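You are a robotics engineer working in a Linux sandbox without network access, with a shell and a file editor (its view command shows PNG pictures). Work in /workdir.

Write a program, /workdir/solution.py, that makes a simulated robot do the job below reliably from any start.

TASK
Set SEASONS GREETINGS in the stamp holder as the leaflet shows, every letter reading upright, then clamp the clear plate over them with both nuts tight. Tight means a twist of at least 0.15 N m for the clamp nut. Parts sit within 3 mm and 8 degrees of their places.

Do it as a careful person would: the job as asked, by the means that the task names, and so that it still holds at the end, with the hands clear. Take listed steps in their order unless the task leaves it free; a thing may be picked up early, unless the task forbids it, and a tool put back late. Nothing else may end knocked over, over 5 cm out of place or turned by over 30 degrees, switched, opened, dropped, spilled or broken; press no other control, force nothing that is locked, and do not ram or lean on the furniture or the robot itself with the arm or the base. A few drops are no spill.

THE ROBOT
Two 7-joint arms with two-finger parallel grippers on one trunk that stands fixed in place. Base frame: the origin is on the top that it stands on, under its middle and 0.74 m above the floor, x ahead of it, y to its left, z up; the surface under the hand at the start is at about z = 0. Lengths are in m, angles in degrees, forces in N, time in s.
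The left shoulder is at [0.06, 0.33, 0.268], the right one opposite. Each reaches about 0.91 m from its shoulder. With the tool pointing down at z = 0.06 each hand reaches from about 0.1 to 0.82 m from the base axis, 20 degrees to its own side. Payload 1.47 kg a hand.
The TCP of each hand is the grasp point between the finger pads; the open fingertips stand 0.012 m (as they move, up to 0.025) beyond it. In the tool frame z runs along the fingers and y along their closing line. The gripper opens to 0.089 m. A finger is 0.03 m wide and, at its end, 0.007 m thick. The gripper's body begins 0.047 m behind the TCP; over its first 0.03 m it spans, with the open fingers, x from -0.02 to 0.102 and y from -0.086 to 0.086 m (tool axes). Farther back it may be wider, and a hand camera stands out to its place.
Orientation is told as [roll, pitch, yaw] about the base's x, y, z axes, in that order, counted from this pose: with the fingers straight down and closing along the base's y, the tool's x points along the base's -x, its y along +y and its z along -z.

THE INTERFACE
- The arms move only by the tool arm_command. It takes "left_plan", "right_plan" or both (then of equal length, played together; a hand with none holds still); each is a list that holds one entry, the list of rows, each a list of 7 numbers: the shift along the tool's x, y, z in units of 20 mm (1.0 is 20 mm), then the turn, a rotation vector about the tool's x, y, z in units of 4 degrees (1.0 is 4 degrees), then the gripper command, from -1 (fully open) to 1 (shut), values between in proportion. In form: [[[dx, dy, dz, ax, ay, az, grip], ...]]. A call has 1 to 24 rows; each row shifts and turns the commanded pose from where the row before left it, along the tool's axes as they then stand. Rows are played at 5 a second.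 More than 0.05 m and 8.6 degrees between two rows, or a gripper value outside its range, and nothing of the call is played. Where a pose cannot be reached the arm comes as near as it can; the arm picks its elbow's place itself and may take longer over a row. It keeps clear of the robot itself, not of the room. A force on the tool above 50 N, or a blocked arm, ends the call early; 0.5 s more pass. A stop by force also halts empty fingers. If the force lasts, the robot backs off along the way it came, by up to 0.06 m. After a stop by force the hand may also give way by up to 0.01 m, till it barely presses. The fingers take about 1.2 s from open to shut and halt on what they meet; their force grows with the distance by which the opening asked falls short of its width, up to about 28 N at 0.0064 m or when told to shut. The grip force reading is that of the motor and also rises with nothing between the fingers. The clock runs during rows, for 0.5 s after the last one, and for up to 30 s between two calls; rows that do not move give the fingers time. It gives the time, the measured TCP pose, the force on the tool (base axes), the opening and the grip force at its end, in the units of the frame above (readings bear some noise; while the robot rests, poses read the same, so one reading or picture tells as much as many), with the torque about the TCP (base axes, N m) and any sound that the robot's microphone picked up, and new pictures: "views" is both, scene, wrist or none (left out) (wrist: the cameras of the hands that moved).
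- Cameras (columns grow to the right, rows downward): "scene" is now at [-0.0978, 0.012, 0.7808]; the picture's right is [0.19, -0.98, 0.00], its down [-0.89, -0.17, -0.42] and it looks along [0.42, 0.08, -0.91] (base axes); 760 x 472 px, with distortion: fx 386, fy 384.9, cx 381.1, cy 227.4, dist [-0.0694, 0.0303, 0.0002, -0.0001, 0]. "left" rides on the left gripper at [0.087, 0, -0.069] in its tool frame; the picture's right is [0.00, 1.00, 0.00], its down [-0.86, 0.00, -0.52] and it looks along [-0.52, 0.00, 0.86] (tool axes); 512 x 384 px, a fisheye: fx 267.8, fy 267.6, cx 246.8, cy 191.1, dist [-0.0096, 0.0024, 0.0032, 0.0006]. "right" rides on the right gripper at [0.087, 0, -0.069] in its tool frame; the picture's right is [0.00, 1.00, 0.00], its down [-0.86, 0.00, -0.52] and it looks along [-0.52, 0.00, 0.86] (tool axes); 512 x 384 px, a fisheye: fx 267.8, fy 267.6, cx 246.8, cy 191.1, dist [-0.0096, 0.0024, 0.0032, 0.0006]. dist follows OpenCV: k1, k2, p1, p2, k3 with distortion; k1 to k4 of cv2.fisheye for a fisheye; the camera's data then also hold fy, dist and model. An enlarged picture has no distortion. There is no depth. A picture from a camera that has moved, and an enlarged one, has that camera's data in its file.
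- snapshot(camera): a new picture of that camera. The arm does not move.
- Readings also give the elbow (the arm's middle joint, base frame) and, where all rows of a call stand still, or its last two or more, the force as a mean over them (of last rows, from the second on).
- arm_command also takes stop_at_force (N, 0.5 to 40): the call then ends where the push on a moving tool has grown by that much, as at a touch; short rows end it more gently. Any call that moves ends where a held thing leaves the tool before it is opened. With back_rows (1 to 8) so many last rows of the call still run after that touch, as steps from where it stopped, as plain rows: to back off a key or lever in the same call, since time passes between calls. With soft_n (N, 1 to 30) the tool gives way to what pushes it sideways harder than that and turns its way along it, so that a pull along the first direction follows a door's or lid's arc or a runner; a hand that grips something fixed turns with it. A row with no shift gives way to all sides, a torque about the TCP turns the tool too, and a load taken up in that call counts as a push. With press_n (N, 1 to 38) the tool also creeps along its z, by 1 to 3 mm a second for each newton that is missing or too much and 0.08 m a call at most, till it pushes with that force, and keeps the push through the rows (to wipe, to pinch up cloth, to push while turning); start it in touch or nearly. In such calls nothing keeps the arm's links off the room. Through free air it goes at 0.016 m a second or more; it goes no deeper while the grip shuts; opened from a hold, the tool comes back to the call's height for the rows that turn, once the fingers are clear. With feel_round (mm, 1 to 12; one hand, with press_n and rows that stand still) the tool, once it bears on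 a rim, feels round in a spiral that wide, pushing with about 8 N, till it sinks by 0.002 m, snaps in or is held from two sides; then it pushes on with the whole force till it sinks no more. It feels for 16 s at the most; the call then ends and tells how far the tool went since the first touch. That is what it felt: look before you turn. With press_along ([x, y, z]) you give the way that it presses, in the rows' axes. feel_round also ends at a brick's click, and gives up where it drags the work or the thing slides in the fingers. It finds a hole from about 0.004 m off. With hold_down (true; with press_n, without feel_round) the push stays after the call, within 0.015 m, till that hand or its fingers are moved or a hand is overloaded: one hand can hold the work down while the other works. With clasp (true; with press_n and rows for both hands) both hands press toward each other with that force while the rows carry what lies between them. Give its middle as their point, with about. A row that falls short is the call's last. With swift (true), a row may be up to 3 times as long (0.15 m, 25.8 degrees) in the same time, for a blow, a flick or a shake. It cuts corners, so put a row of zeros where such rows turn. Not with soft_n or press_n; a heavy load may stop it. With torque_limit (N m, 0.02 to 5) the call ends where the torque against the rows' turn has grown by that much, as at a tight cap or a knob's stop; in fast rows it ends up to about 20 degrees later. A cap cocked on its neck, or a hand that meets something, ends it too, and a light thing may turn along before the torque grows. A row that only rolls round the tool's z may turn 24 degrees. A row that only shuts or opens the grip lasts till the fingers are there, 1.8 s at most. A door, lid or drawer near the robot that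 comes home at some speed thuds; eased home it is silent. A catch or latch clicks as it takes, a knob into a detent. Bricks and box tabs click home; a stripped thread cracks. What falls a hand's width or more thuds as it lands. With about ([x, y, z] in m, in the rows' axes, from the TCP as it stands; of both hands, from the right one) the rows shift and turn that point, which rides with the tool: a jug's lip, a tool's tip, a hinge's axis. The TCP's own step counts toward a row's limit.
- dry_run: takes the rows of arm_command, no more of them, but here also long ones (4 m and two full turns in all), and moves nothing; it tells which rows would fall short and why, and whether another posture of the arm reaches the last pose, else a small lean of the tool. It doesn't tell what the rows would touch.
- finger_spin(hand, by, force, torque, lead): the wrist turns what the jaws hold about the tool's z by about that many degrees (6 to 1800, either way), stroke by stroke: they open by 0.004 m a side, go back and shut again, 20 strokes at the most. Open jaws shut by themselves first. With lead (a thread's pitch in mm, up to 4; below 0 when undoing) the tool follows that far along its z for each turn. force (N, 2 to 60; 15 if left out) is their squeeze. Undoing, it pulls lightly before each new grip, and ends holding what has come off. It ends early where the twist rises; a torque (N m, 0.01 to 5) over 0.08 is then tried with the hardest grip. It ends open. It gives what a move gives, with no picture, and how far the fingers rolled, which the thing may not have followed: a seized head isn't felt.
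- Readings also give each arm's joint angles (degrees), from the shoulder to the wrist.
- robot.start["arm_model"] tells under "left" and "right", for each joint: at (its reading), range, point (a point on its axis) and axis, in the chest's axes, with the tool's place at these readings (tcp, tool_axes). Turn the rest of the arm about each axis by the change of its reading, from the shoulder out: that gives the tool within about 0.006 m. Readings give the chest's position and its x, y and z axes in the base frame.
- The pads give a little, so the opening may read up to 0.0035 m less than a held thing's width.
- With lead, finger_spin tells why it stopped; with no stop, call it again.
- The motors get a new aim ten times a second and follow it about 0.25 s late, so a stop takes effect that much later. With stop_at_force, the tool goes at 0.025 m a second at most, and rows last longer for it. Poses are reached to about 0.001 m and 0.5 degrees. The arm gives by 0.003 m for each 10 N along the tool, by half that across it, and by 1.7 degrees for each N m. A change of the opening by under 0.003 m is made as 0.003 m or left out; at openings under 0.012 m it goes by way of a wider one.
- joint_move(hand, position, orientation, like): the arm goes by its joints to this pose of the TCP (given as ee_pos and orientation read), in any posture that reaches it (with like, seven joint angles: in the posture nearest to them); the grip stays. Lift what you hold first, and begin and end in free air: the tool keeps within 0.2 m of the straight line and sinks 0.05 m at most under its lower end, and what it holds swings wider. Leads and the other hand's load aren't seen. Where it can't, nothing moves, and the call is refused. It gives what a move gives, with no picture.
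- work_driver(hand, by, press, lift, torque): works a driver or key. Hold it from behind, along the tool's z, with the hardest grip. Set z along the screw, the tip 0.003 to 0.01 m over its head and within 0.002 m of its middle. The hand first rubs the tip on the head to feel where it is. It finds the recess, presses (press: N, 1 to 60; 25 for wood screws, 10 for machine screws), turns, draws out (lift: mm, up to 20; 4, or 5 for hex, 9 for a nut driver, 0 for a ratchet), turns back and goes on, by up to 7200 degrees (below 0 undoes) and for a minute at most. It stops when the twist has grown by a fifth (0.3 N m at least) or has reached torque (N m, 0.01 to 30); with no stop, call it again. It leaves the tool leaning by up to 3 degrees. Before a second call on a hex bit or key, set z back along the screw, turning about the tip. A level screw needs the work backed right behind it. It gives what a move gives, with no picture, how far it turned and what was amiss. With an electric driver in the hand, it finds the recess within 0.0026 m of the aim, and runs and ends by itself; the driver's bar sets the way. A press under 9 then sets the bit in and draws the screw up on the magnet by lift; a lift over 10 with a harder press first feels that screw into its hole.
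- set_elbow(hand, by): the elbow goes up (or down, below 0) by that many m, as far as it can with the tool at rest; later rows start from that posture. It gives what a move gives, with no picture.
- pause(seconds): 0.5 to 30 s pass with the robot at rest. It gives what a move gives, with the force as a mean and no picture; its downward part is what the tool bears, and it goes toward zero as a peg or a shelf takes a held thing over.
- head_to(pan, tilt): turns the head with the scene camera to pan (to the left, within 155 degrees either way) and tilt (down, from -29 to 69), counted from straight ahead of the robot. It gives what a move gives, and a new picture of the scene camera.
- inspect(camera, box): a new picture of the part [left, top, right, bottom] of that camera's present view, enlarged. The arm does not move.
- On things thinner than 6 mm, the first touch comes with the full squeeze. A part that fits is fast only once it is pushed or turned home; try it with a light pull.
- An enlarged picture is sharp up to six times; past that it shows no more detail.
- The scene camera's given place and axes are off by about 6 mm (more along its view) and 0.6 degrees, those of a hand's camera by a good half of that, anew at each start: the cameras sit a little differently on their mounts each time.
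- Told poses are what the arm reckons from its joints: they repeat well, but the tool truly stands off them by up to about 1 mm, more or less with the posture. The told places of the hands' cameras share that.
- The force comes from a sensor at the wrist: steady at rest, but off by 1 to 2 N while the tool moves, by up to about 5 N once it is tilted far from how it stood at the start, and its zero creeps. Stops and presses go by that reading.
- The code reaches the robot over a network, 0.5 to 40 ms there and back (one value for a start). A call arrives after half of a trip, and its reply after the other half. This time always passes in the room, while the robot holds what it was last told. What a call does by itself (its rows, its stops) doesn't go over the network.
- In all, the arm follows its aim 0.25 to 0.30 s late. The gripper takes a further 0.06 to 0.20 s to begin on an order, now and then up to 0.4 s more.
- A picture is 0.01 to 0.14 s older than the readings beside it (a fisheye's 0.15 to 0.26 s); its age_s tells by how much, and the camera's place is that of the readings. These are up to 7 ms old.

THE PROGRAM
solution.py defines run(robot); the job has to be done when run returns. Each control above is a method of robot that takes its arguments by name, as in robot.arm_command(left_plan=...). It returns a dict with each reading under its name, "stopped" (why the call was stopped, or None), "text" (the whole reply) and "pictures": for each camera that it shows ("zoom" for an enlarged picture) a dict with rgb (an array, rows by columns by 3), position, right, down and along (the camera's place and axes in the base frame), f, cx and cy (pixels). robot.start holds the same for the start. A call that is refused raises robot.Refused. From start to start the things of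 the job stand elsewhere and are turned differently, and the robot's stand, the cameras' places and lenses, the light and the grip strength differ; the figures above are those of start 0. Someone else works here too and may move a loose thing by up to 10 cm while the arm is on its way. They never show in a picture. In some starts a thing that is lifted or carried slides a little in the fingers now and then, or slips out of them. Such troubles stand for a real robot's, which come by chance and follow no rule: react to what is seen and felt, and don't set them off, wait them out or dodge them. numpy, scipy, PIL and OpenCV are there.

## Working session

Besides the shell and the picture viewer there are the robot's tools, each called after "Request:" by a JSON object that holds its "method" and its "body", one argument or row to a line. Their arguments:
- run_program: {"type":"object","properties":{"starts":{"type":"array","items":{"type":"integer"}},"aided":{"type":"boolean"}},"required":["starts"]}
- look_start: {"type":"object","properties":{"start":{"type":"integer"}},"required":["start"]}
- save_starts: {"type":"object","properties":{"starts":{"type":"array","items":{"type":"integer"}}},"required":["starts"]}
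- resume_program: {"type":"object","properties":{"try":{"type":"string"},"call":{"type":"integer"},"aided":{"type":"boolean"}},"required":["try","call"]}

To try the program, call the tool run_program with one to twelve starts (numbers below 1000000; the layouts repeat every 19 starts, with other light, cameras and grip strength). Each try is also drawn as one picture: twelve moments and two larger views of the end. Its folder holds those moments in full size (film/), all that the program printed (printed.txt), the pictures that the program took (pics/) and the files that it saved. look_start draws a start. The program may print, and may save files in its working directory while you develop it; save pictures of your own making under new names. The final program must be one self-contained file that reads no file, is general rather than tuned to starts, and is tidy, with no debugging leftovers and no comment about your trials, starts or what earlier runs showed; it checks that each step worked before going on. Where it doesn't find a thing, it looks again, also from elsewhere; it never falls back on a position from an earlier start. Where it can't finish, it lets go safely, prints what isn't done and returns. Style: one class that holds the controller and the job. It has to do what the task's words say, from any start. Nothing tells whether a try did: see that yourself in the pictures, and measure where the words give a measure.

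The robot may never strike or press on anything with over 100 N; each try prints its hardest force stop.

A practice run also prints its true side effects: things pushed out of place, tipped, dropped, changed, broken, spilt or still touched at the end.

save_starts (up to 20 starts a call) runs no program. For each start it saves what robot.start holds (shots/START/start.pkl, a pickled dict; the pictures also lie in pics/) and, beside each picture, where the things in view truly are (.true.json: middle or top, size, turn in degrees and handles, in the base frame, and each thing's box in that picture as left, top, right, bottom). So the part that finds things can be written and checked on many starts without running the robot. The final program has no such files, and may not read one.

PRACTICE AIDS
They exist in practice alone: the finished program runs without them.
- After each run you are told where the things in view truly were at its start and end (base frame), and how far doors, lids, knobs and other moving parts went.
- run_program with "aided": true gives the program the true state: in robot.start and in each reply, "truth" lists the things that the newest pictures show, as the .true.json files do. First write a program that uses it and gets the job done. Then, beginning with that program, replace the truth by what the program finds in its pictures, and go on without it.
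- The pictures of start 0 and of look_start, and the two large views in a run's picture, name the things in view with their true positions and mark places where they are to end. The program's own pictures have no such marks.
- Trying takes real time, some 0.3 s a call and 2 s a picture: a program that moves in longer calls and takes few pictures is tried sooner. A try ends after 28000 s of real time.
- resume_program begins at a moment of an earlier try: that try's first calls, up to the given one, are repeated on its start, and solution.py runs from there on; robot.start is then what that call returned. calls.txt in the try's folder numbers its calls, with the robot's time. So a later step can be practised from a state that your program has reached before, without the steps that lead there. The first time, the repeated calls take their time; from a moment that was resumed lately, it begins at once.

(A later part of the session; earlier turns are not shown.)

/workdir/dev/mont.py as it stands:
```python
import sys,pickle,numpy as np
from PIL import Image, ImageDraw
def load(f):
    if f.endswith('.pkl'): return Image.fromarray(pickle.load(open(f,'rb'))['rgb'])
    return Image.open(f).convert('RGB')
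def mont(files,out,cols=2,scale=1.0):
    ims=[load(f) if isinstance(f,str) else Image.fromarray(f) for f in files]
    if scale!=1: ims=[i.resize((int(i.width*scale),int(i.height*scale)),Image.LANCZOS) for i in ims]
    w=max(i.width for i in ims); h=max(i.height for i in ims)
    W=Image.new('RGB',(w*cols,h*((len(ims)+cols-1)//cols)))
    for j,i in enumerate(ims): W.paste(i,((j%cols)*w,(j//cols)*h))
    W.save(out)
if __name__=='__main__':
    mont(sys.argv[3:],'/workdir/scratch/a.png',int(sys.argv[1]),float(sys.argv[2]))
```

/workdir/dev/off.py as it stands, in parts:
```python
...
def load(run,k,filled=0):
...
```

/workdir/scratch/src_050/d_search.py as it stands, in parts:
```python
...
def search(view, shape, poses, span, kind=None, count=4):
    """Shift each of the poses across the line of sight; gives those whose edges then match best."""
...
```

View /workdir/runs/056_start178/film.png

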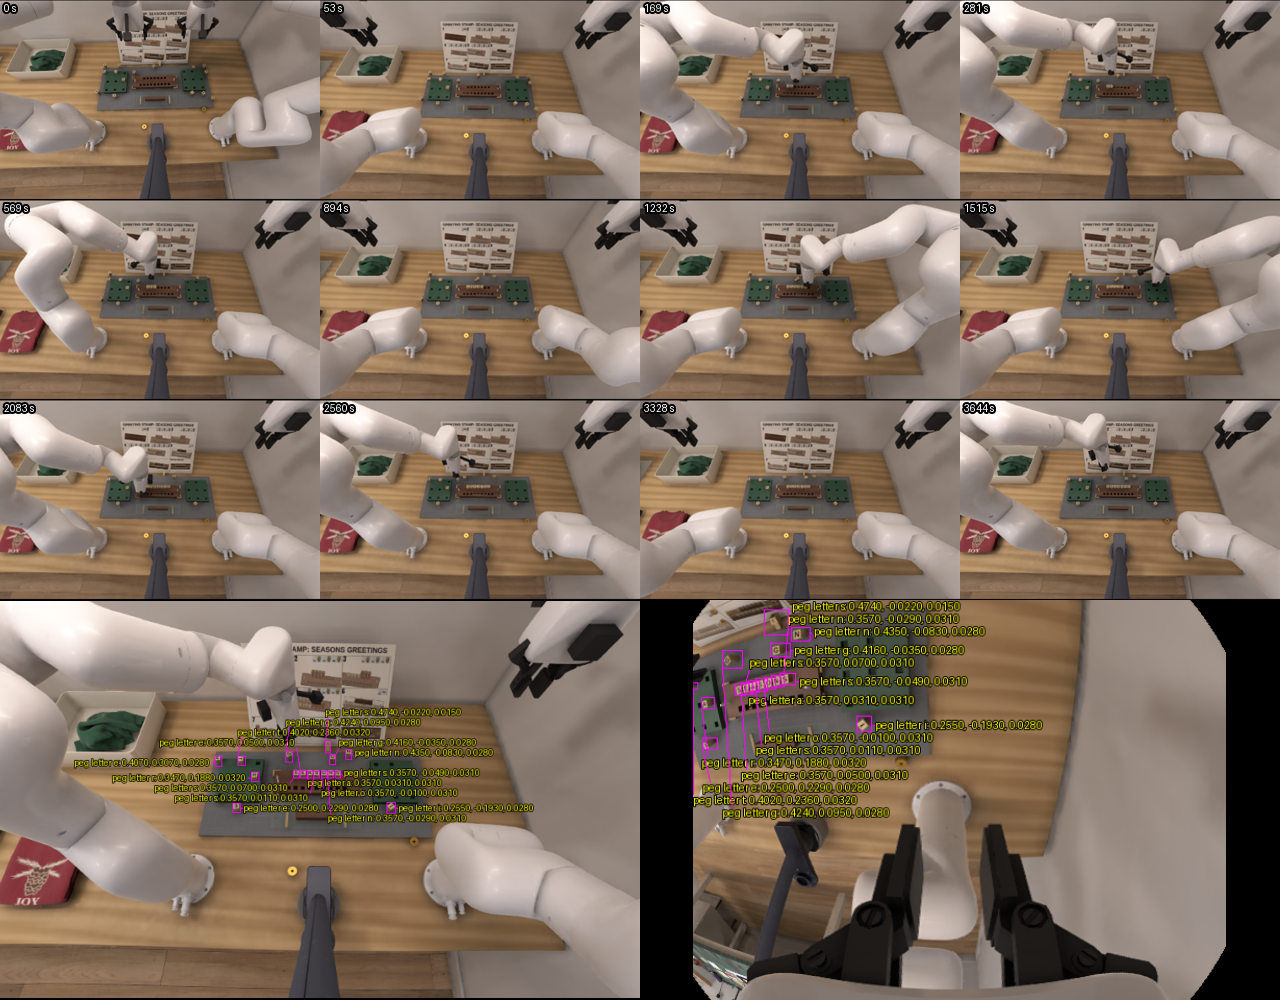

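```bash
cd /workdir && sed -n 140,200p runs/056_start178/log.txt | cut -c1-200 | grep -v "locate"; cat dev/sv.py | head -20; ls runs/056_start178/v01[01]*.pkl
```

```text
 159.1   271 c97   travel left [ 247. -260.  101.] [ 72.  36.   1.  88.  -1.  56. -74.]
 160.1   272 c98   glide left err [-0.2  0.5 -0.1] [ 0. -0.  0.] z 100.4 F [0.0, 0.4, -0.1] w 26.0 
 160.1   273 c99     fit v99 sup 0.91 [ 252.21 -256.14   37.68] [  0.6  -0.  -57.2]
 160.1   273 c99     fit v99 sup 0.90 [ 252.55 -255.96   37.1 ] [  0.    0.  -57.4]
 160.1   273 c99 measure peg A [ 252.55 -255.96   37.1 ] [  0.    0.  -57.4] tilt 0 
 160.1   273 c99 plan A ('left', 'A', [253.0, -256.0, 37.0], 'tilt 0/0', [-6.0, 0.0, 18.5], 'FINAL')
 161.6   274 c100   glide left err [-0.   0.8 -0.3] [0.1 0.  0.1] z 77.3 F [-0.1, 0.4, -0.2] w 26.0 
 163.5   276 c101   glide left err [-0.1  0.2 -0.4] [-0.  -0.   0.1] z 55.2 F [0.1, 0.1, -0.1] w 26.0 
 166.7   278 c103   glide left err [0.  0.3 0.2] [ 0. -0. -0.] z 125.2 F [-0.1, 0.3, -0.3] w 16.0 
 169.2   280 c104   travel left [361.  24. 127.] [ 46.   1.   0. 134.   0.  45. -44.]
 170.5   282 c105   glide left err [ 0.1 -1.   0.1] [ 0.2  0.2 -0.1] z 97.2 F [0.0, 0.5, -0.4] w 16.0 
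 170.5   283 c106     fit v106 sup 0.89 [360.96  28.75  79.35] [ 0.5  0.5 -0.3]
 170.5   283 c106     fit v106 sup 0.59 [340.31  10.05   0.3 ] [-0.   0.  -0.1]
 170.5   283 c106 held shift [-0.01 -0.06 -0.19] [-0.3 -0.3  0.1] goal [0.39 0.45 0.29] 
 172.1   285 c107   glide left err [-0.1 -0.9 -0.2] [ 0.  -0.   0.3] z 81.0 F [-0.4, 0.2, -0.1] w 16.0 
 173.9   288 c108   stopped arm_command stopped in row 6 (left hand): the force on the tool changed  [[-0.1, 0.2, -0.1], [-0.1, 0.4, 0.0]]
 173.9   288 c108   glide left err [ 0.3 -1.  19.1] [ 0.  -0.   0.3] z 75.8 F [-0.1, 0.2, -0.1] w 16.0 STOP
 192.2   332 c109   text left joints allow a turn about the tool's z of: [130.0, -230.0] | the left tool went since the first touch: [-0.0033, 0.0025, -0.0003]
 195.4   337 c111   glide left err [-1.8  1.9 -4.9] [0.4 0.3 0.7] z 97.7 F [0.1, 0.5, -0.3] w 26.0 STOP
 195.4   338 c112     fit v112 sup 0.27 [361.07  31.08  40.4 ] [ 0.7 -0.1 -0.4]
 195.4   338 c112     fit v112 sup 0.94 [358.41  31.54  39.92] [ 0.  -0.   0.2]
 195.4   338 c112 measure peg A [358.41  31.54  39.92] [ 0.  -0.   0.2] tilt 0 
 195.4   339 c112 plan A ('left', 'A', [358.0, 32.0, 40.0], 'tilt 0/0', [-9.0, -0.0, 20.5], ('aside', [435.0, 84.0, 37.0], 0))
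 198.1   341 c113   glide left err [ 0.1  1.3 -0.3] [-0.3 -0.1  0.2] z 105.1 F [0.0, 0.3, -0.3] w 26.0 
 198.1   342 c114     fit v114 sup 0.94 [358.49  31.97  40.04] [ 0.1 -0.2  0.2]
 198.1   343 c114     fit v114 sup 0.93 [358.46  32.01  39.98] [ 0.  -0.   0.4]
 198.1   343 c114 measure peg A [358.46  32.01  39.98] [ 0.  -0.   0.4] tilt 0 
 198.1   344 c114 plan A ('left', 'A', [358.0, 32.0, 40.0], 'tilt 0/0', [-9.0, -0.0, 20.5], ('aside', [435.0, 84.0, 37.0], 0))
 200.5   346 c115   glide left err [-0.3  1.2  0.1] [ 0.2  0.3 -0.1] z 82.6 F [-0.1, 0.2, -0.4] w 26.0 
 202.5   347 c116   glide left err [-0.1  1.3 -0.3] [ 0.2 -0.1 -0.1] z 60.2 F [-0.1, 0.2, -0.2] w 26.0 
 205.7   350 c118   glide left err [0.2 1.3 0. ] [-0. -0. -0.] z 130.2 F [0.0, 0.4, -0.4] w 16.0 
 207.5   352 c120   travel left [435.  77. 107.] [ 36.   7.  -2. 130.   0.  43. -56.]
 208.8   353 c121   glide left err [-0.2  0.  -0.4] [ 0.  -0.   0.1] z 76.8 F [0.1, 0.4, -0.4] w 16.0 
 208.8   354 c122     fit v122 sup 0.94 [435.04  84.59  56.51] [-0.2 -0.1 -0. ]
 208.8   354 c122 held shift [-0.15 -0.19  0.05] [0.1 0.2 0. ] goal [0. 0. 0.] 
 210.4   355 c123   glide left err [-0.1  0.4 -0.3] [-0.2 -0.1  0. ] z 61.0 F [0.0, 0.4, -0.3] w 16.0 
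 211.8   356 c124   stopped arm_command stopped in row 4 (left hand): the force on the tool changed  [[0.0, 0.2, -0.5], [-0.3, 0.2, 0.1]]
 211.8   356 c124   glide left err [-0.   0.5  1.4] [ 0.3 -0.1  0. ] z 57.2 F [0.0, 0.2, -0.5] w 16.0 STOP
 214.4   358 c126   glide left err [ 0.2 -0.4  0.6] [0. 0. 0.] z 102.7 F [-0.2, 0.4, -0.4] w 26.0 
 214.4   359 c127     fit v127 sup 0.91 [435.03  84.67  36.65] [ 0.4 -0.  -0.3]
 214.4   359 c127     fit v127 sup 0.92 [435.    84.5   36.85] [ 0.   0.  -0.5]
 214.4   359 c127 measure peg A [435.    84.5   36.85] [ 0.   0.  -0.5] tilt 0 
 214.4   359 c127 plan A ('left', 'A', [435.0, 84.0, 37.0], 'tilt 0/0', [-6.0, 0.0, 18.5], 'FINAL')
 215.7   360 c128   glide left err [-0.3  0.  -0.5] [-0.  -0.1 -0.1] z 99.9 F [0.0, 0.2, -0.4] w 26.0 
 215.7   361 c129     fit v129 sup 0.92 [435.1   84.54  36.91] [ 0.3 -0.2 -0.6]
 215.7   361 c129     fit v129 sup 0.91 [435.09  84.51  36.93] [ 0.  -0.  -0.4]
 215.7   361 c129 measure peg A [435.09  84.51  36.93] [ 0.  -0.  -0.4] tilt 0 
 215.7   361 c129 plan A ('left', 'A', [435.0, 85.0, 37.0], 'tilt 0/0', [-6.0, 0.0, 18.5], 'FINAL')
 217.2   362 c130   glide left err [ 0.2 -0.4  0.1] [-0.  -0.1  0.3] z 77.5 F [0.0, 0.3, -0.2] w 26.0 
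 219.1   364 c131   glide left err [-0.3 -0.2 -0.2] [-0.   0.4 -0.2] z 55.2 F [0.0, 0.4, -0.3] w 26.0 
 222.3   367 c133   glide left err [-0.6  0.1 -0. ] [-0.1 -0.2  0. ] z 125.3 F [-0.1, 0.4, -0.5] w 16.0 
 223.4   368 c134   travel left [361.  23. 127.] [ 40.   1.   5. 134.   0.  46. -45.]
 224.8   369 c135   glide left err [-0.7  0.5 -0.7] [ 0.  -0.2 -0. ] z 96.6 F [0.0, 0.3, -0.5] w 16.0 
 224.8   370 c136     fit v136 sup 0.87 [360.11  30.29  78.47] [ 0.6 -0.  -0.2]
 224.8   370 c136     fit v136 sup 0.41 [337.94  11.3    0.59] [-0.   0.   0.3]
 224.8   371 c136 held shift [ 0.01  0.16 -0.07] [-0.2 -0.6  0.1] goal [-2.12  1.84  0.59] 
# python3 dev/sv.py RUNDIR cols scale id id ...   -> scratch/a.png with fits drawn (id:  plain picture with 'n' suffix)
import sys,pickle,cv2,numpy as np,glob
sys.path.insert(0,'/workdir/dev')
from mont import mont
d=glob.glob('/workdir/runs/'+sys.argv[1]+'*')[0];fits=[]
try:
    f=open(d+'/fits.pkl','rb')
    while 1: fits.append(pickle.load(f))
except Exception: pass
ims=[];z=float(sys.argv[3])
for a in sys.argv[4:]:
    i=int(a.rstrip('n'));v=pickle.load(open(d+'/v%04d.pkl'%i,'rb'));im=cv2.resize(cv2.imdecode(v.image,1),None,fx=z,fy=z,interpolation=cv2.INTER_AREA if z<1 else cv2.INTER_CUBIC)
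    if not a.endswith('n'):
        for k,(j,px,s) in enumerate([f for f in fits if f[0]==i][-2:]):
            for u in px: cv2.circle(im,tuple(int(x) for x in ((u+.5)*z-.5)*16),14,[(0,255,0),(255,0,255)][k],-1,cv2.LINE_AA,4)
    cv2.putText(im,str(i),(3,14),0,.5,(255,255,0),1);ims.append(im)
mont(ims,'/workdir/scratch/a.png',int(sys.argv[2]))
runs/056_start178/v0106.pkl
runs/056_start178/v0112.pkl
runs/056_start178/v0114.pkl
```

```bash
cd /workdir && python3 - <<'E'
import glob,re,numpy as np
errs=[];n=0;offs=[]
for d in sorted(glob.glob('runs/04[89]_*')+glob.glob('runs/056_*')+glob.glob('runs/039_*')):
    if '178' in d: continue
    L=open(d+'/log.txt').read().split('\n'); final=False; kind=None
    for i,l in enumerate(L):
        if ' plan ' in l: final='FINAL' in l; kind=l.split(' plan ')[1].split()[0]
        if 'since the first touch' in l:
            print(d[5:],kind,L[i-1][20:110] if 'glide' in L[i-1] else L[i-2][20:110],'|',re.search(r'first touch: (\[.*?\])',l).group(1),'sank' if 'it sank' in l else '')
        if ' held shift' in l and final:
            g=[x for x in L[i+1:i+3] if 'glide' in x]
            if g: errs.append(np.array(re.search(r'err \[(.*?)\]',g[0]).group(1).split(),float)[:2])
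e=np.linalg.norm(errs,axis=1); print(len(e),np.percentile(e,[50,90,99,100]))
E
sed -n '/^def square_edges/,/^$/p' src/b_geometry.py; grep -c . runs/056_start178/log.txt; python3 - <<'E'
import glob,pickle
for f in sorted(glob.glob('/workdir/runs/056_start178/v*.pkl'))[:120]:
    v=pickle.load(open(f,'rb'))
    if v.camera=='scene': print(f[-8:-4],end=' ')
E
```

```text
039_start100 S glide right err [ 0.7  0.1 18.8] [ 0.1 -0.4 -0.2] z 75.9 F [-0.3, -0.8, 0.2] w 16.1 STOP | [-0.0002, 0.0008, -0.0161] sank
039_start105 R glide left err [ 0.7 -0.2 19.7] [ 0.2  0.1 -0.3] z 81.3 F [0.1, -0.3, -0.4] w 16.0 STOP | [-0.0028, 0.0007, -0.0001] sank
039_start109 plate glide left err [ 2.4 -1.2 27.6] [-0.3 -0.5  0.1] z 105.6 F [0.2, -0.2, -0.2] w 17.9 STOP | [0.0026, -0.0015, -0.0114] sank
039_start110 O glide right err [ 0.2 -0.  19.4] [ 0. -0.  0.] z 75.7 F [-0.2, -0.3, 0.8] w 15.9 STOP | [-0.0006, -0.0004, -0.018] sank
039_start110 N glide right err [ 0.3 -0.2 17.4] [ 0.2  0.1 -0.1] z 74.6 F [-0.2, 0.2, 0.2] w 15.9 STOP | [-0.0018, -0.0025, -0.0008] sank
039_start110 S glide right err [-0.  -0.4 20.5] [-0.1 -0.1 -0. ] z 78.6 F [-0.1, -0.6, 0.6] w 15.9 STOP | [-0.0009, -0.0015, -0.0184] sank
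039_start112 O glide right err [-0.4  0.1 19.7] [ 0.1 -0.2 -0.2] z 76.5 F [-0.1, -0.6, -0.2] w 16.1 STOP | [-0.0006, -0.0016, -0.0183] sank
039_start116 S glide left err [-0.4  0.2 18.2] [-0.1 -0.2 -0.2] z 79.1 F [-0.3, 0.4, 0.6] w 16.1 STOP | [-0.0009, 0.0017, -0.0179] sank
048_start122 plate glide right err [ 0.7  1.2 13. ] [0.9 0.1 0.1] z 93.2 F [-0.3, -0.1, 0.9] w 17.9 STOP | [0.0023, 0.0, -0.001] 
048_start126 I glide right err [ 0.5  0.2 19.8] [-0.2  0.1  0. ] z 78.1 F [-0.5, -0.6, 1.0] w 16.0 STOP | [-0.0008, -0.0014, -0.0181] sank
048_start131 A glide left err [ 0.1 -0.1 18.2] [-0.3  0.  -0.5] z 77.4 F [0.3, 1.0, 0.4] w 15.9 STOP | [-0.0006, -0.0003, -0.0005] 
048_start132 nut glide left err [ 0.3 -0.6  9.1] [-0.2  0.   0. ] z 90.0 F [0.1, 0.1, -0.4] w 24.4 STOP | [-0.0001, 0.0016, -0.0019] sank
048_start134 N glide right err [ 0.7 -0.3 17.5] [ 0.2 -0.   0.2] z 74.4 F [-0.1, -0.1, 0.2] w 16.0 STOP | [-0.0011, -0.0029, -0.0003] sank
048_start135 O glide left err [ 0.2 -0.8 18.9] [ 0.2 -0.  -0. ] z 78.3 F [0.0, -0.1, 0.0] w 15.8 STOP | [-0.001, -0.0005, -0.0008] 
048_start136 S glide right err [ 0.6  0.3 17.7] [-0.2  0.   0.1] z 74.8 F [0.0, -0.8, 0.3] w 16.0 STOP | [-0.0002, -0.0014, -0.0004] sank
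049_start149 N glide right err [ 0.1 -0.3 17.8] [-0.  -0.2 -0.2] z 74.3 F [0.0, 0.0, 0.3] w 16.1 STOP | [-0.0019, -0.0027, -0.0009] sank
049_start152 E lide right err [ 0.5  0.1 19.2] [0.2 0.2 0.3] z 78.2 F [0.2, 0.2, 0.1] w 16.1 STOP | [-0.0019, -0.0027, 0.0] sank
049_start154 G glide right err [ 0.5  0.4 19.9] [ 0.1  0.1 -0.3] z 78.5 F [-0.2, 0.1, 0.2] w 16.0 STOP | [-0.0007, -0.0008, -0.0001] sank
049_start154 nut glide left err [0.  0.  9.4] [ 0.  -0.1 -0.1] z 90.9 F [0.3, -0.5, 0.9] w 24.8 STOP | [-0.0017, 0.0004, -0.0016] sank
049_start155 nut glide right err [0.1 0.3 9.8] [-0.   0.1  0.2] z 90.7 F [-0.4, -0.6, 0.4] w 24.2 STOP | [-0.0032, 0.0005, -0.0033] sank
056_start175 T glide left err [ 0.1  0.6 17.7] [-0.3 -0.2 -0.1] z 77.8 F [-0.7, 0.3, 0.5] w 15.8 STOP | [-0.0014, 0.0014, -0.0171] sank
056_start177 T glide right err [ 0.1  0.3 17.6] [-0.2  0.   0. ] z 74.2 F [0.2, -0.6, 0.2] w 15.8 STOP | [-0.0013, -0.0025, -0.0001] sank
056_start188 T glide left err [ 0.3  0.1 20. ] [ 0.1  0.2 -0.3] z 77.8 F [0.3, 0.3, 0.0] w 16.1 STOP | [-0.002, 0.0003, 0.0] sank
880 [0.4        0.70710678 1.07703296 1.33416641]
def square_edges(x, y, half_x, half_y, height, spacing):
    corners = [(x + i * half_x, y + j * half_y) for i, j in ((-1, -1), (1, -1), (1, 1), (-1, 1))]
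    return loop_edges(corners, height, spacing)

3496
0006 0035 0036 0037 0038 0039 0040 0041 0042 0043 0044 0045 0072 0073 0074 0075 0076 0077 0078 0079 0080 0217 0218 0219 0220 0221 0222 0223 0224 0225 0394 0395 0396 0397 0398 0399 0400 0401 0402 
```

```bash
cd /workdir && ls && wc -l src/*.py && cat src/i_handle.py
```

```text
dev
pics
runs
scratch
shots
solution.py
src
start0
   21 src/a_head.py
  219 src/b_geometry.py
  229 src/c_things.py
  171 src/d_pictures.py
  343 src/d_search.py
  130 src/e_arm.py
  176 src/f_robot.py
  150 src/g_survey.py
  132 src/h_plan.py
  168 src/i_handle.py
  143 src/j_job.py
 1882 total

    # ---- handling parts

    @contextlib.contextmanager
    def trying(self, hand, pose):
        """Note a tool pose as one that has failed, unless the enclosed steps succeed."""
        self.failed_grips.append((hand, pose))
        yield
        self.failed_grips.pop()

    def measure(self, hand, part):
        """Look at a part from close by and correct what is known of it."""
        view = self.look(hand, moved(part.pose, KINDS[part.kind].marks), 40, part)
        pose, support = find_again(view, part)
        if support < 0.5:
            self.doubted_points.append(middle_of(part))
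            raise Mishap(f"a {part.kind} is not where it was seen")
        square = None if part.kind == "plate" else squared(pose, 7)
        part.pose = pose if square is None else square
        if part.kind == "peg":
            letter, pose, score = read_letter(view, part.pose @ frame((0, 0, 8)), LETTERS_SQUARE, 4)
            if tilt(part.pose) > 8:
                part.letter = None
            elif score > 0.8:
                part.letter, part.pose = letter, pose
        if square is not None:
            part.pose = rested(view, part, 6 if tilt(square) > 8 else 2.5)
            part.pose, _ = fit_shape(view, shape_of(part), part.pose, REACHES[2:], (1, 1, 0.4, 0.1, 0.1, 3))

    def examine(self, part):
        """Measure a part from wherever a hand gets a good view of it."""
        middle, obstacles = part.pose[:3, 3], self.obstacles(part)
        tools = np.array([frame(middle, (0, 0, yaw)) @ frame(turn=(0, lean, 0)) @ TOOL_DOWN @ frame((0, 0, -90))
                          for yaw in range(0, 360, 30) for lean in (-20, 0, 20)])
        blind = [hidden(middle[None], eye, grown(obstacles, -1))[0] for eye in (tools @ HAND_CAMERA)[:, :3, 3]]
        merit = np.where(blind, -np.inf, grip_merit(tools, np.full(len(tools), 36), obstacles))
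        merit = np.array([merit + self.arm_merit(hand, tools, tools, obstacles) for hand in HANDS])
        if not np.isfinite(merit.max()):
            self.doubted_points.append(middle)
            raise Mishap(f"no hand gets a view of a {part.kind}")
        side, index = np.unravel_index(np.argmax(merit), merit.shape)
        with self.trying(HANDS[side], tools[index]):
            self.set_fingers(HANDS[side], 36)
            self.reach(HANDS[side], tools[index])
            self.measure(HANDS[side], part)

    def open_for(self, plan):
        if abs(self.openings[plan.hand] - plan.width - PLAY) > 1:
            self.set_fingers(plan.hand, plan.width + PLAY)

    def approach(self, plan):
        """Bring the open fingers round a part."""
        hand, target = plan.hand, plan.part.pose @ plan.grip
        self.open_for(plan)
        if not (self.glide(hand, target @ frame((0, 0, -22)))
                and self.glide(hand, target, step=4, stop_at_force=5)):
            raise Mishap(f"the fingers met something on their way to a {plan.part.kind}")

    def pick(self, plan):
        hand, part = plan.hand, plan.part
        with self.trying(hand, part.pose @ plan.grip):
            self.approach(plan)
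            self.held = SimpleNamespace(hand=hand, part=part, grip=inverse(part.pose) @ self.tool(hand),
                                        width=plan.width, origin=self.tool(hand))
            self.set_fingers(hand, 0)
            self.check_hold()
        self.rise(hand, 70)
        self.check_hold()

    def holds(self):
        return self.held is not None and -4.5 < self.width(self.held.hand) - self.held.width < 2

    def check_hold(self):
        if not self.holds():
            raise Mishap(f"the {self.held.part.kind} is not between the fingers")

    def height_over(self, goal):
        """How high the held part is over a pose."""
        return (self.tool(self.held.hand) @ inverse(self.held.grip) - goal)[2, 3]

    def holder_shape(self):
        """The holder's edges with those of the letters that are set."""
        heads = [square_edges(*place.pose[:2, 3], 7.6, 7.6, PEG_SEAT + 7.9, 4) for place in LETTER_PLACES
                 if self.occupant(place) is not None]
        studs = [side_edges((0, y, PLATE_SEAT + 1), 3, STUD_TOP - PLATE_SEAT - 2, 1) for y in STUDS]
        return np.vstack([HOLDER_SHAPE[0], *heads, *studs]), ()

    def sight_held(self, goal, in_holder):
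        """Measure how the held part sits in the fingers; gives the goal as the same picture shows it."""
        hand, part = self.held.hand, self.held.part
        kind, tool = KINDS[part.kind], self.tool(hand)
        expected = tool @ inverse(self.held.grip)
        view = self.look(hand, np.vstack([moved(expected, kind.marks), moved(goal, kind.marks)]), 40, part)
        pose, support = find_held(view, part, expected, tool, in_holder)
        if support < 0.35:
            raise Mishap(f"the {part.kind} can't be made out in the fingers")
        self.held.grip = inverse(pose) @ tool
        if not in_holder:
            return goal
        view.blockers = np.vstack([view.blockers, grown(pose @ opaque_solids(part.kind), 0.5)])
        jig, support = fit_shape(view, self.holder_shape(), self.jig, REACHES, (2, 2, 0.6, 0.05, 0.05, 0.3))
        if support < 0.1:
            raise Mishap("the holder can't be made out")
        return jig @ inverse(self.jig) @ goal

    def line_up(self, plan):
        """Bring the held part close over its goal; gives the goal as the hand sees it."""
        hand, part = plan.hand, plan.part
        entry = KINDS[part.kind].entry if plan.place else 0
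        aside = frame(self.jig[:3, :3] @ KINDS[part.kind].lookout)
        for _ in range(3):
            self.reach(hand, aside @ raised(plan.goal, entry + 20) @ self.held.grip, 30)
            self.check_hold()
            before = self.held.grip
            goal = self.sight_held(plan.goal, plan.place is not None)
            if distance(before, self.held.grip) < 2.5 and angle(before, self.held.grip) < 4:
                break
        if part.kind == "plate":
            self.glide(hand, raised(goal, entry + 20) @ self.held.grip)
        if not self.glide(hand, raised(goal, entry + 4) @ self.held.grip, step=5, stop_at_force=5) and plan.place:
            raise Mishap(f"the {part.kind} met something over its place")
        return goal

    def put(self, plan):
        hand, part = plan.hand, plan.part
        with self.trying(hand, plan.goal @ plan.grip):
            goal = self.line_up(plan)
            if plan.place:
                self.insert(goal)
            else:
                self.glide(hand, raised(goal, -1.5) @ self.held.grip, step=2, stop_at_force=4)
            if plan.place and part.kind == "nut":
                self.run_down(goal)
        self.let_go(hand, plan.width)
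        part.pose, self.stalled = goal, False
        if tilt(goal) > 60:
            self.lying_spots.append(goal)
        self.measure(hand, part)

    def insert(self, goal):
        """Lower the held part into its place, and feel for the way in if a rim stops it."""
        hand, kind = self.held.hand, KINDS[self.held.part.kind]
        self.glide(hand, raised(goal, -1.5) @ self.held.grip, step=2, stop_at_force=kind.push)
        if self.height_over(goal) > kind.caught:
            self.play(hand, [STILL] * 3, press_n=10, feel_round=3)
            self.aims[hand] = self.tool(hand)
        self.check_hold()
        if self.height_over(goal) > kind.caught:
            raise Mishap(f"the {self.held.part.kind} does not go in")

    def run_down(self, goal):
        """Screw the held nut down its stud till it nearly bears on the plate."""
        hand, left = self.held.hand, (self.height_over(goal) - 0.8) * 360 / PITCH
        self.held = None
        for by in (left / 2, left / 2):
            if self.spin(hand, by) < by - 20:
                break

    def let_go(self, hand, width):
        self.held = None
        self.set_fingers(hand, width + PLAY)
        self.glide(hand, self.tool(hand) @ frame((0, 0, -STANDOFF)))

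    def stand_over(self, plan):
        """Bring the open hand to where it sees the part that it is to take."""
        self.open_for(plan)
        self.reach(plan.hand, plan.part.pose @ plan.grip @ frame((0, 0, -STANDOFF)))
```

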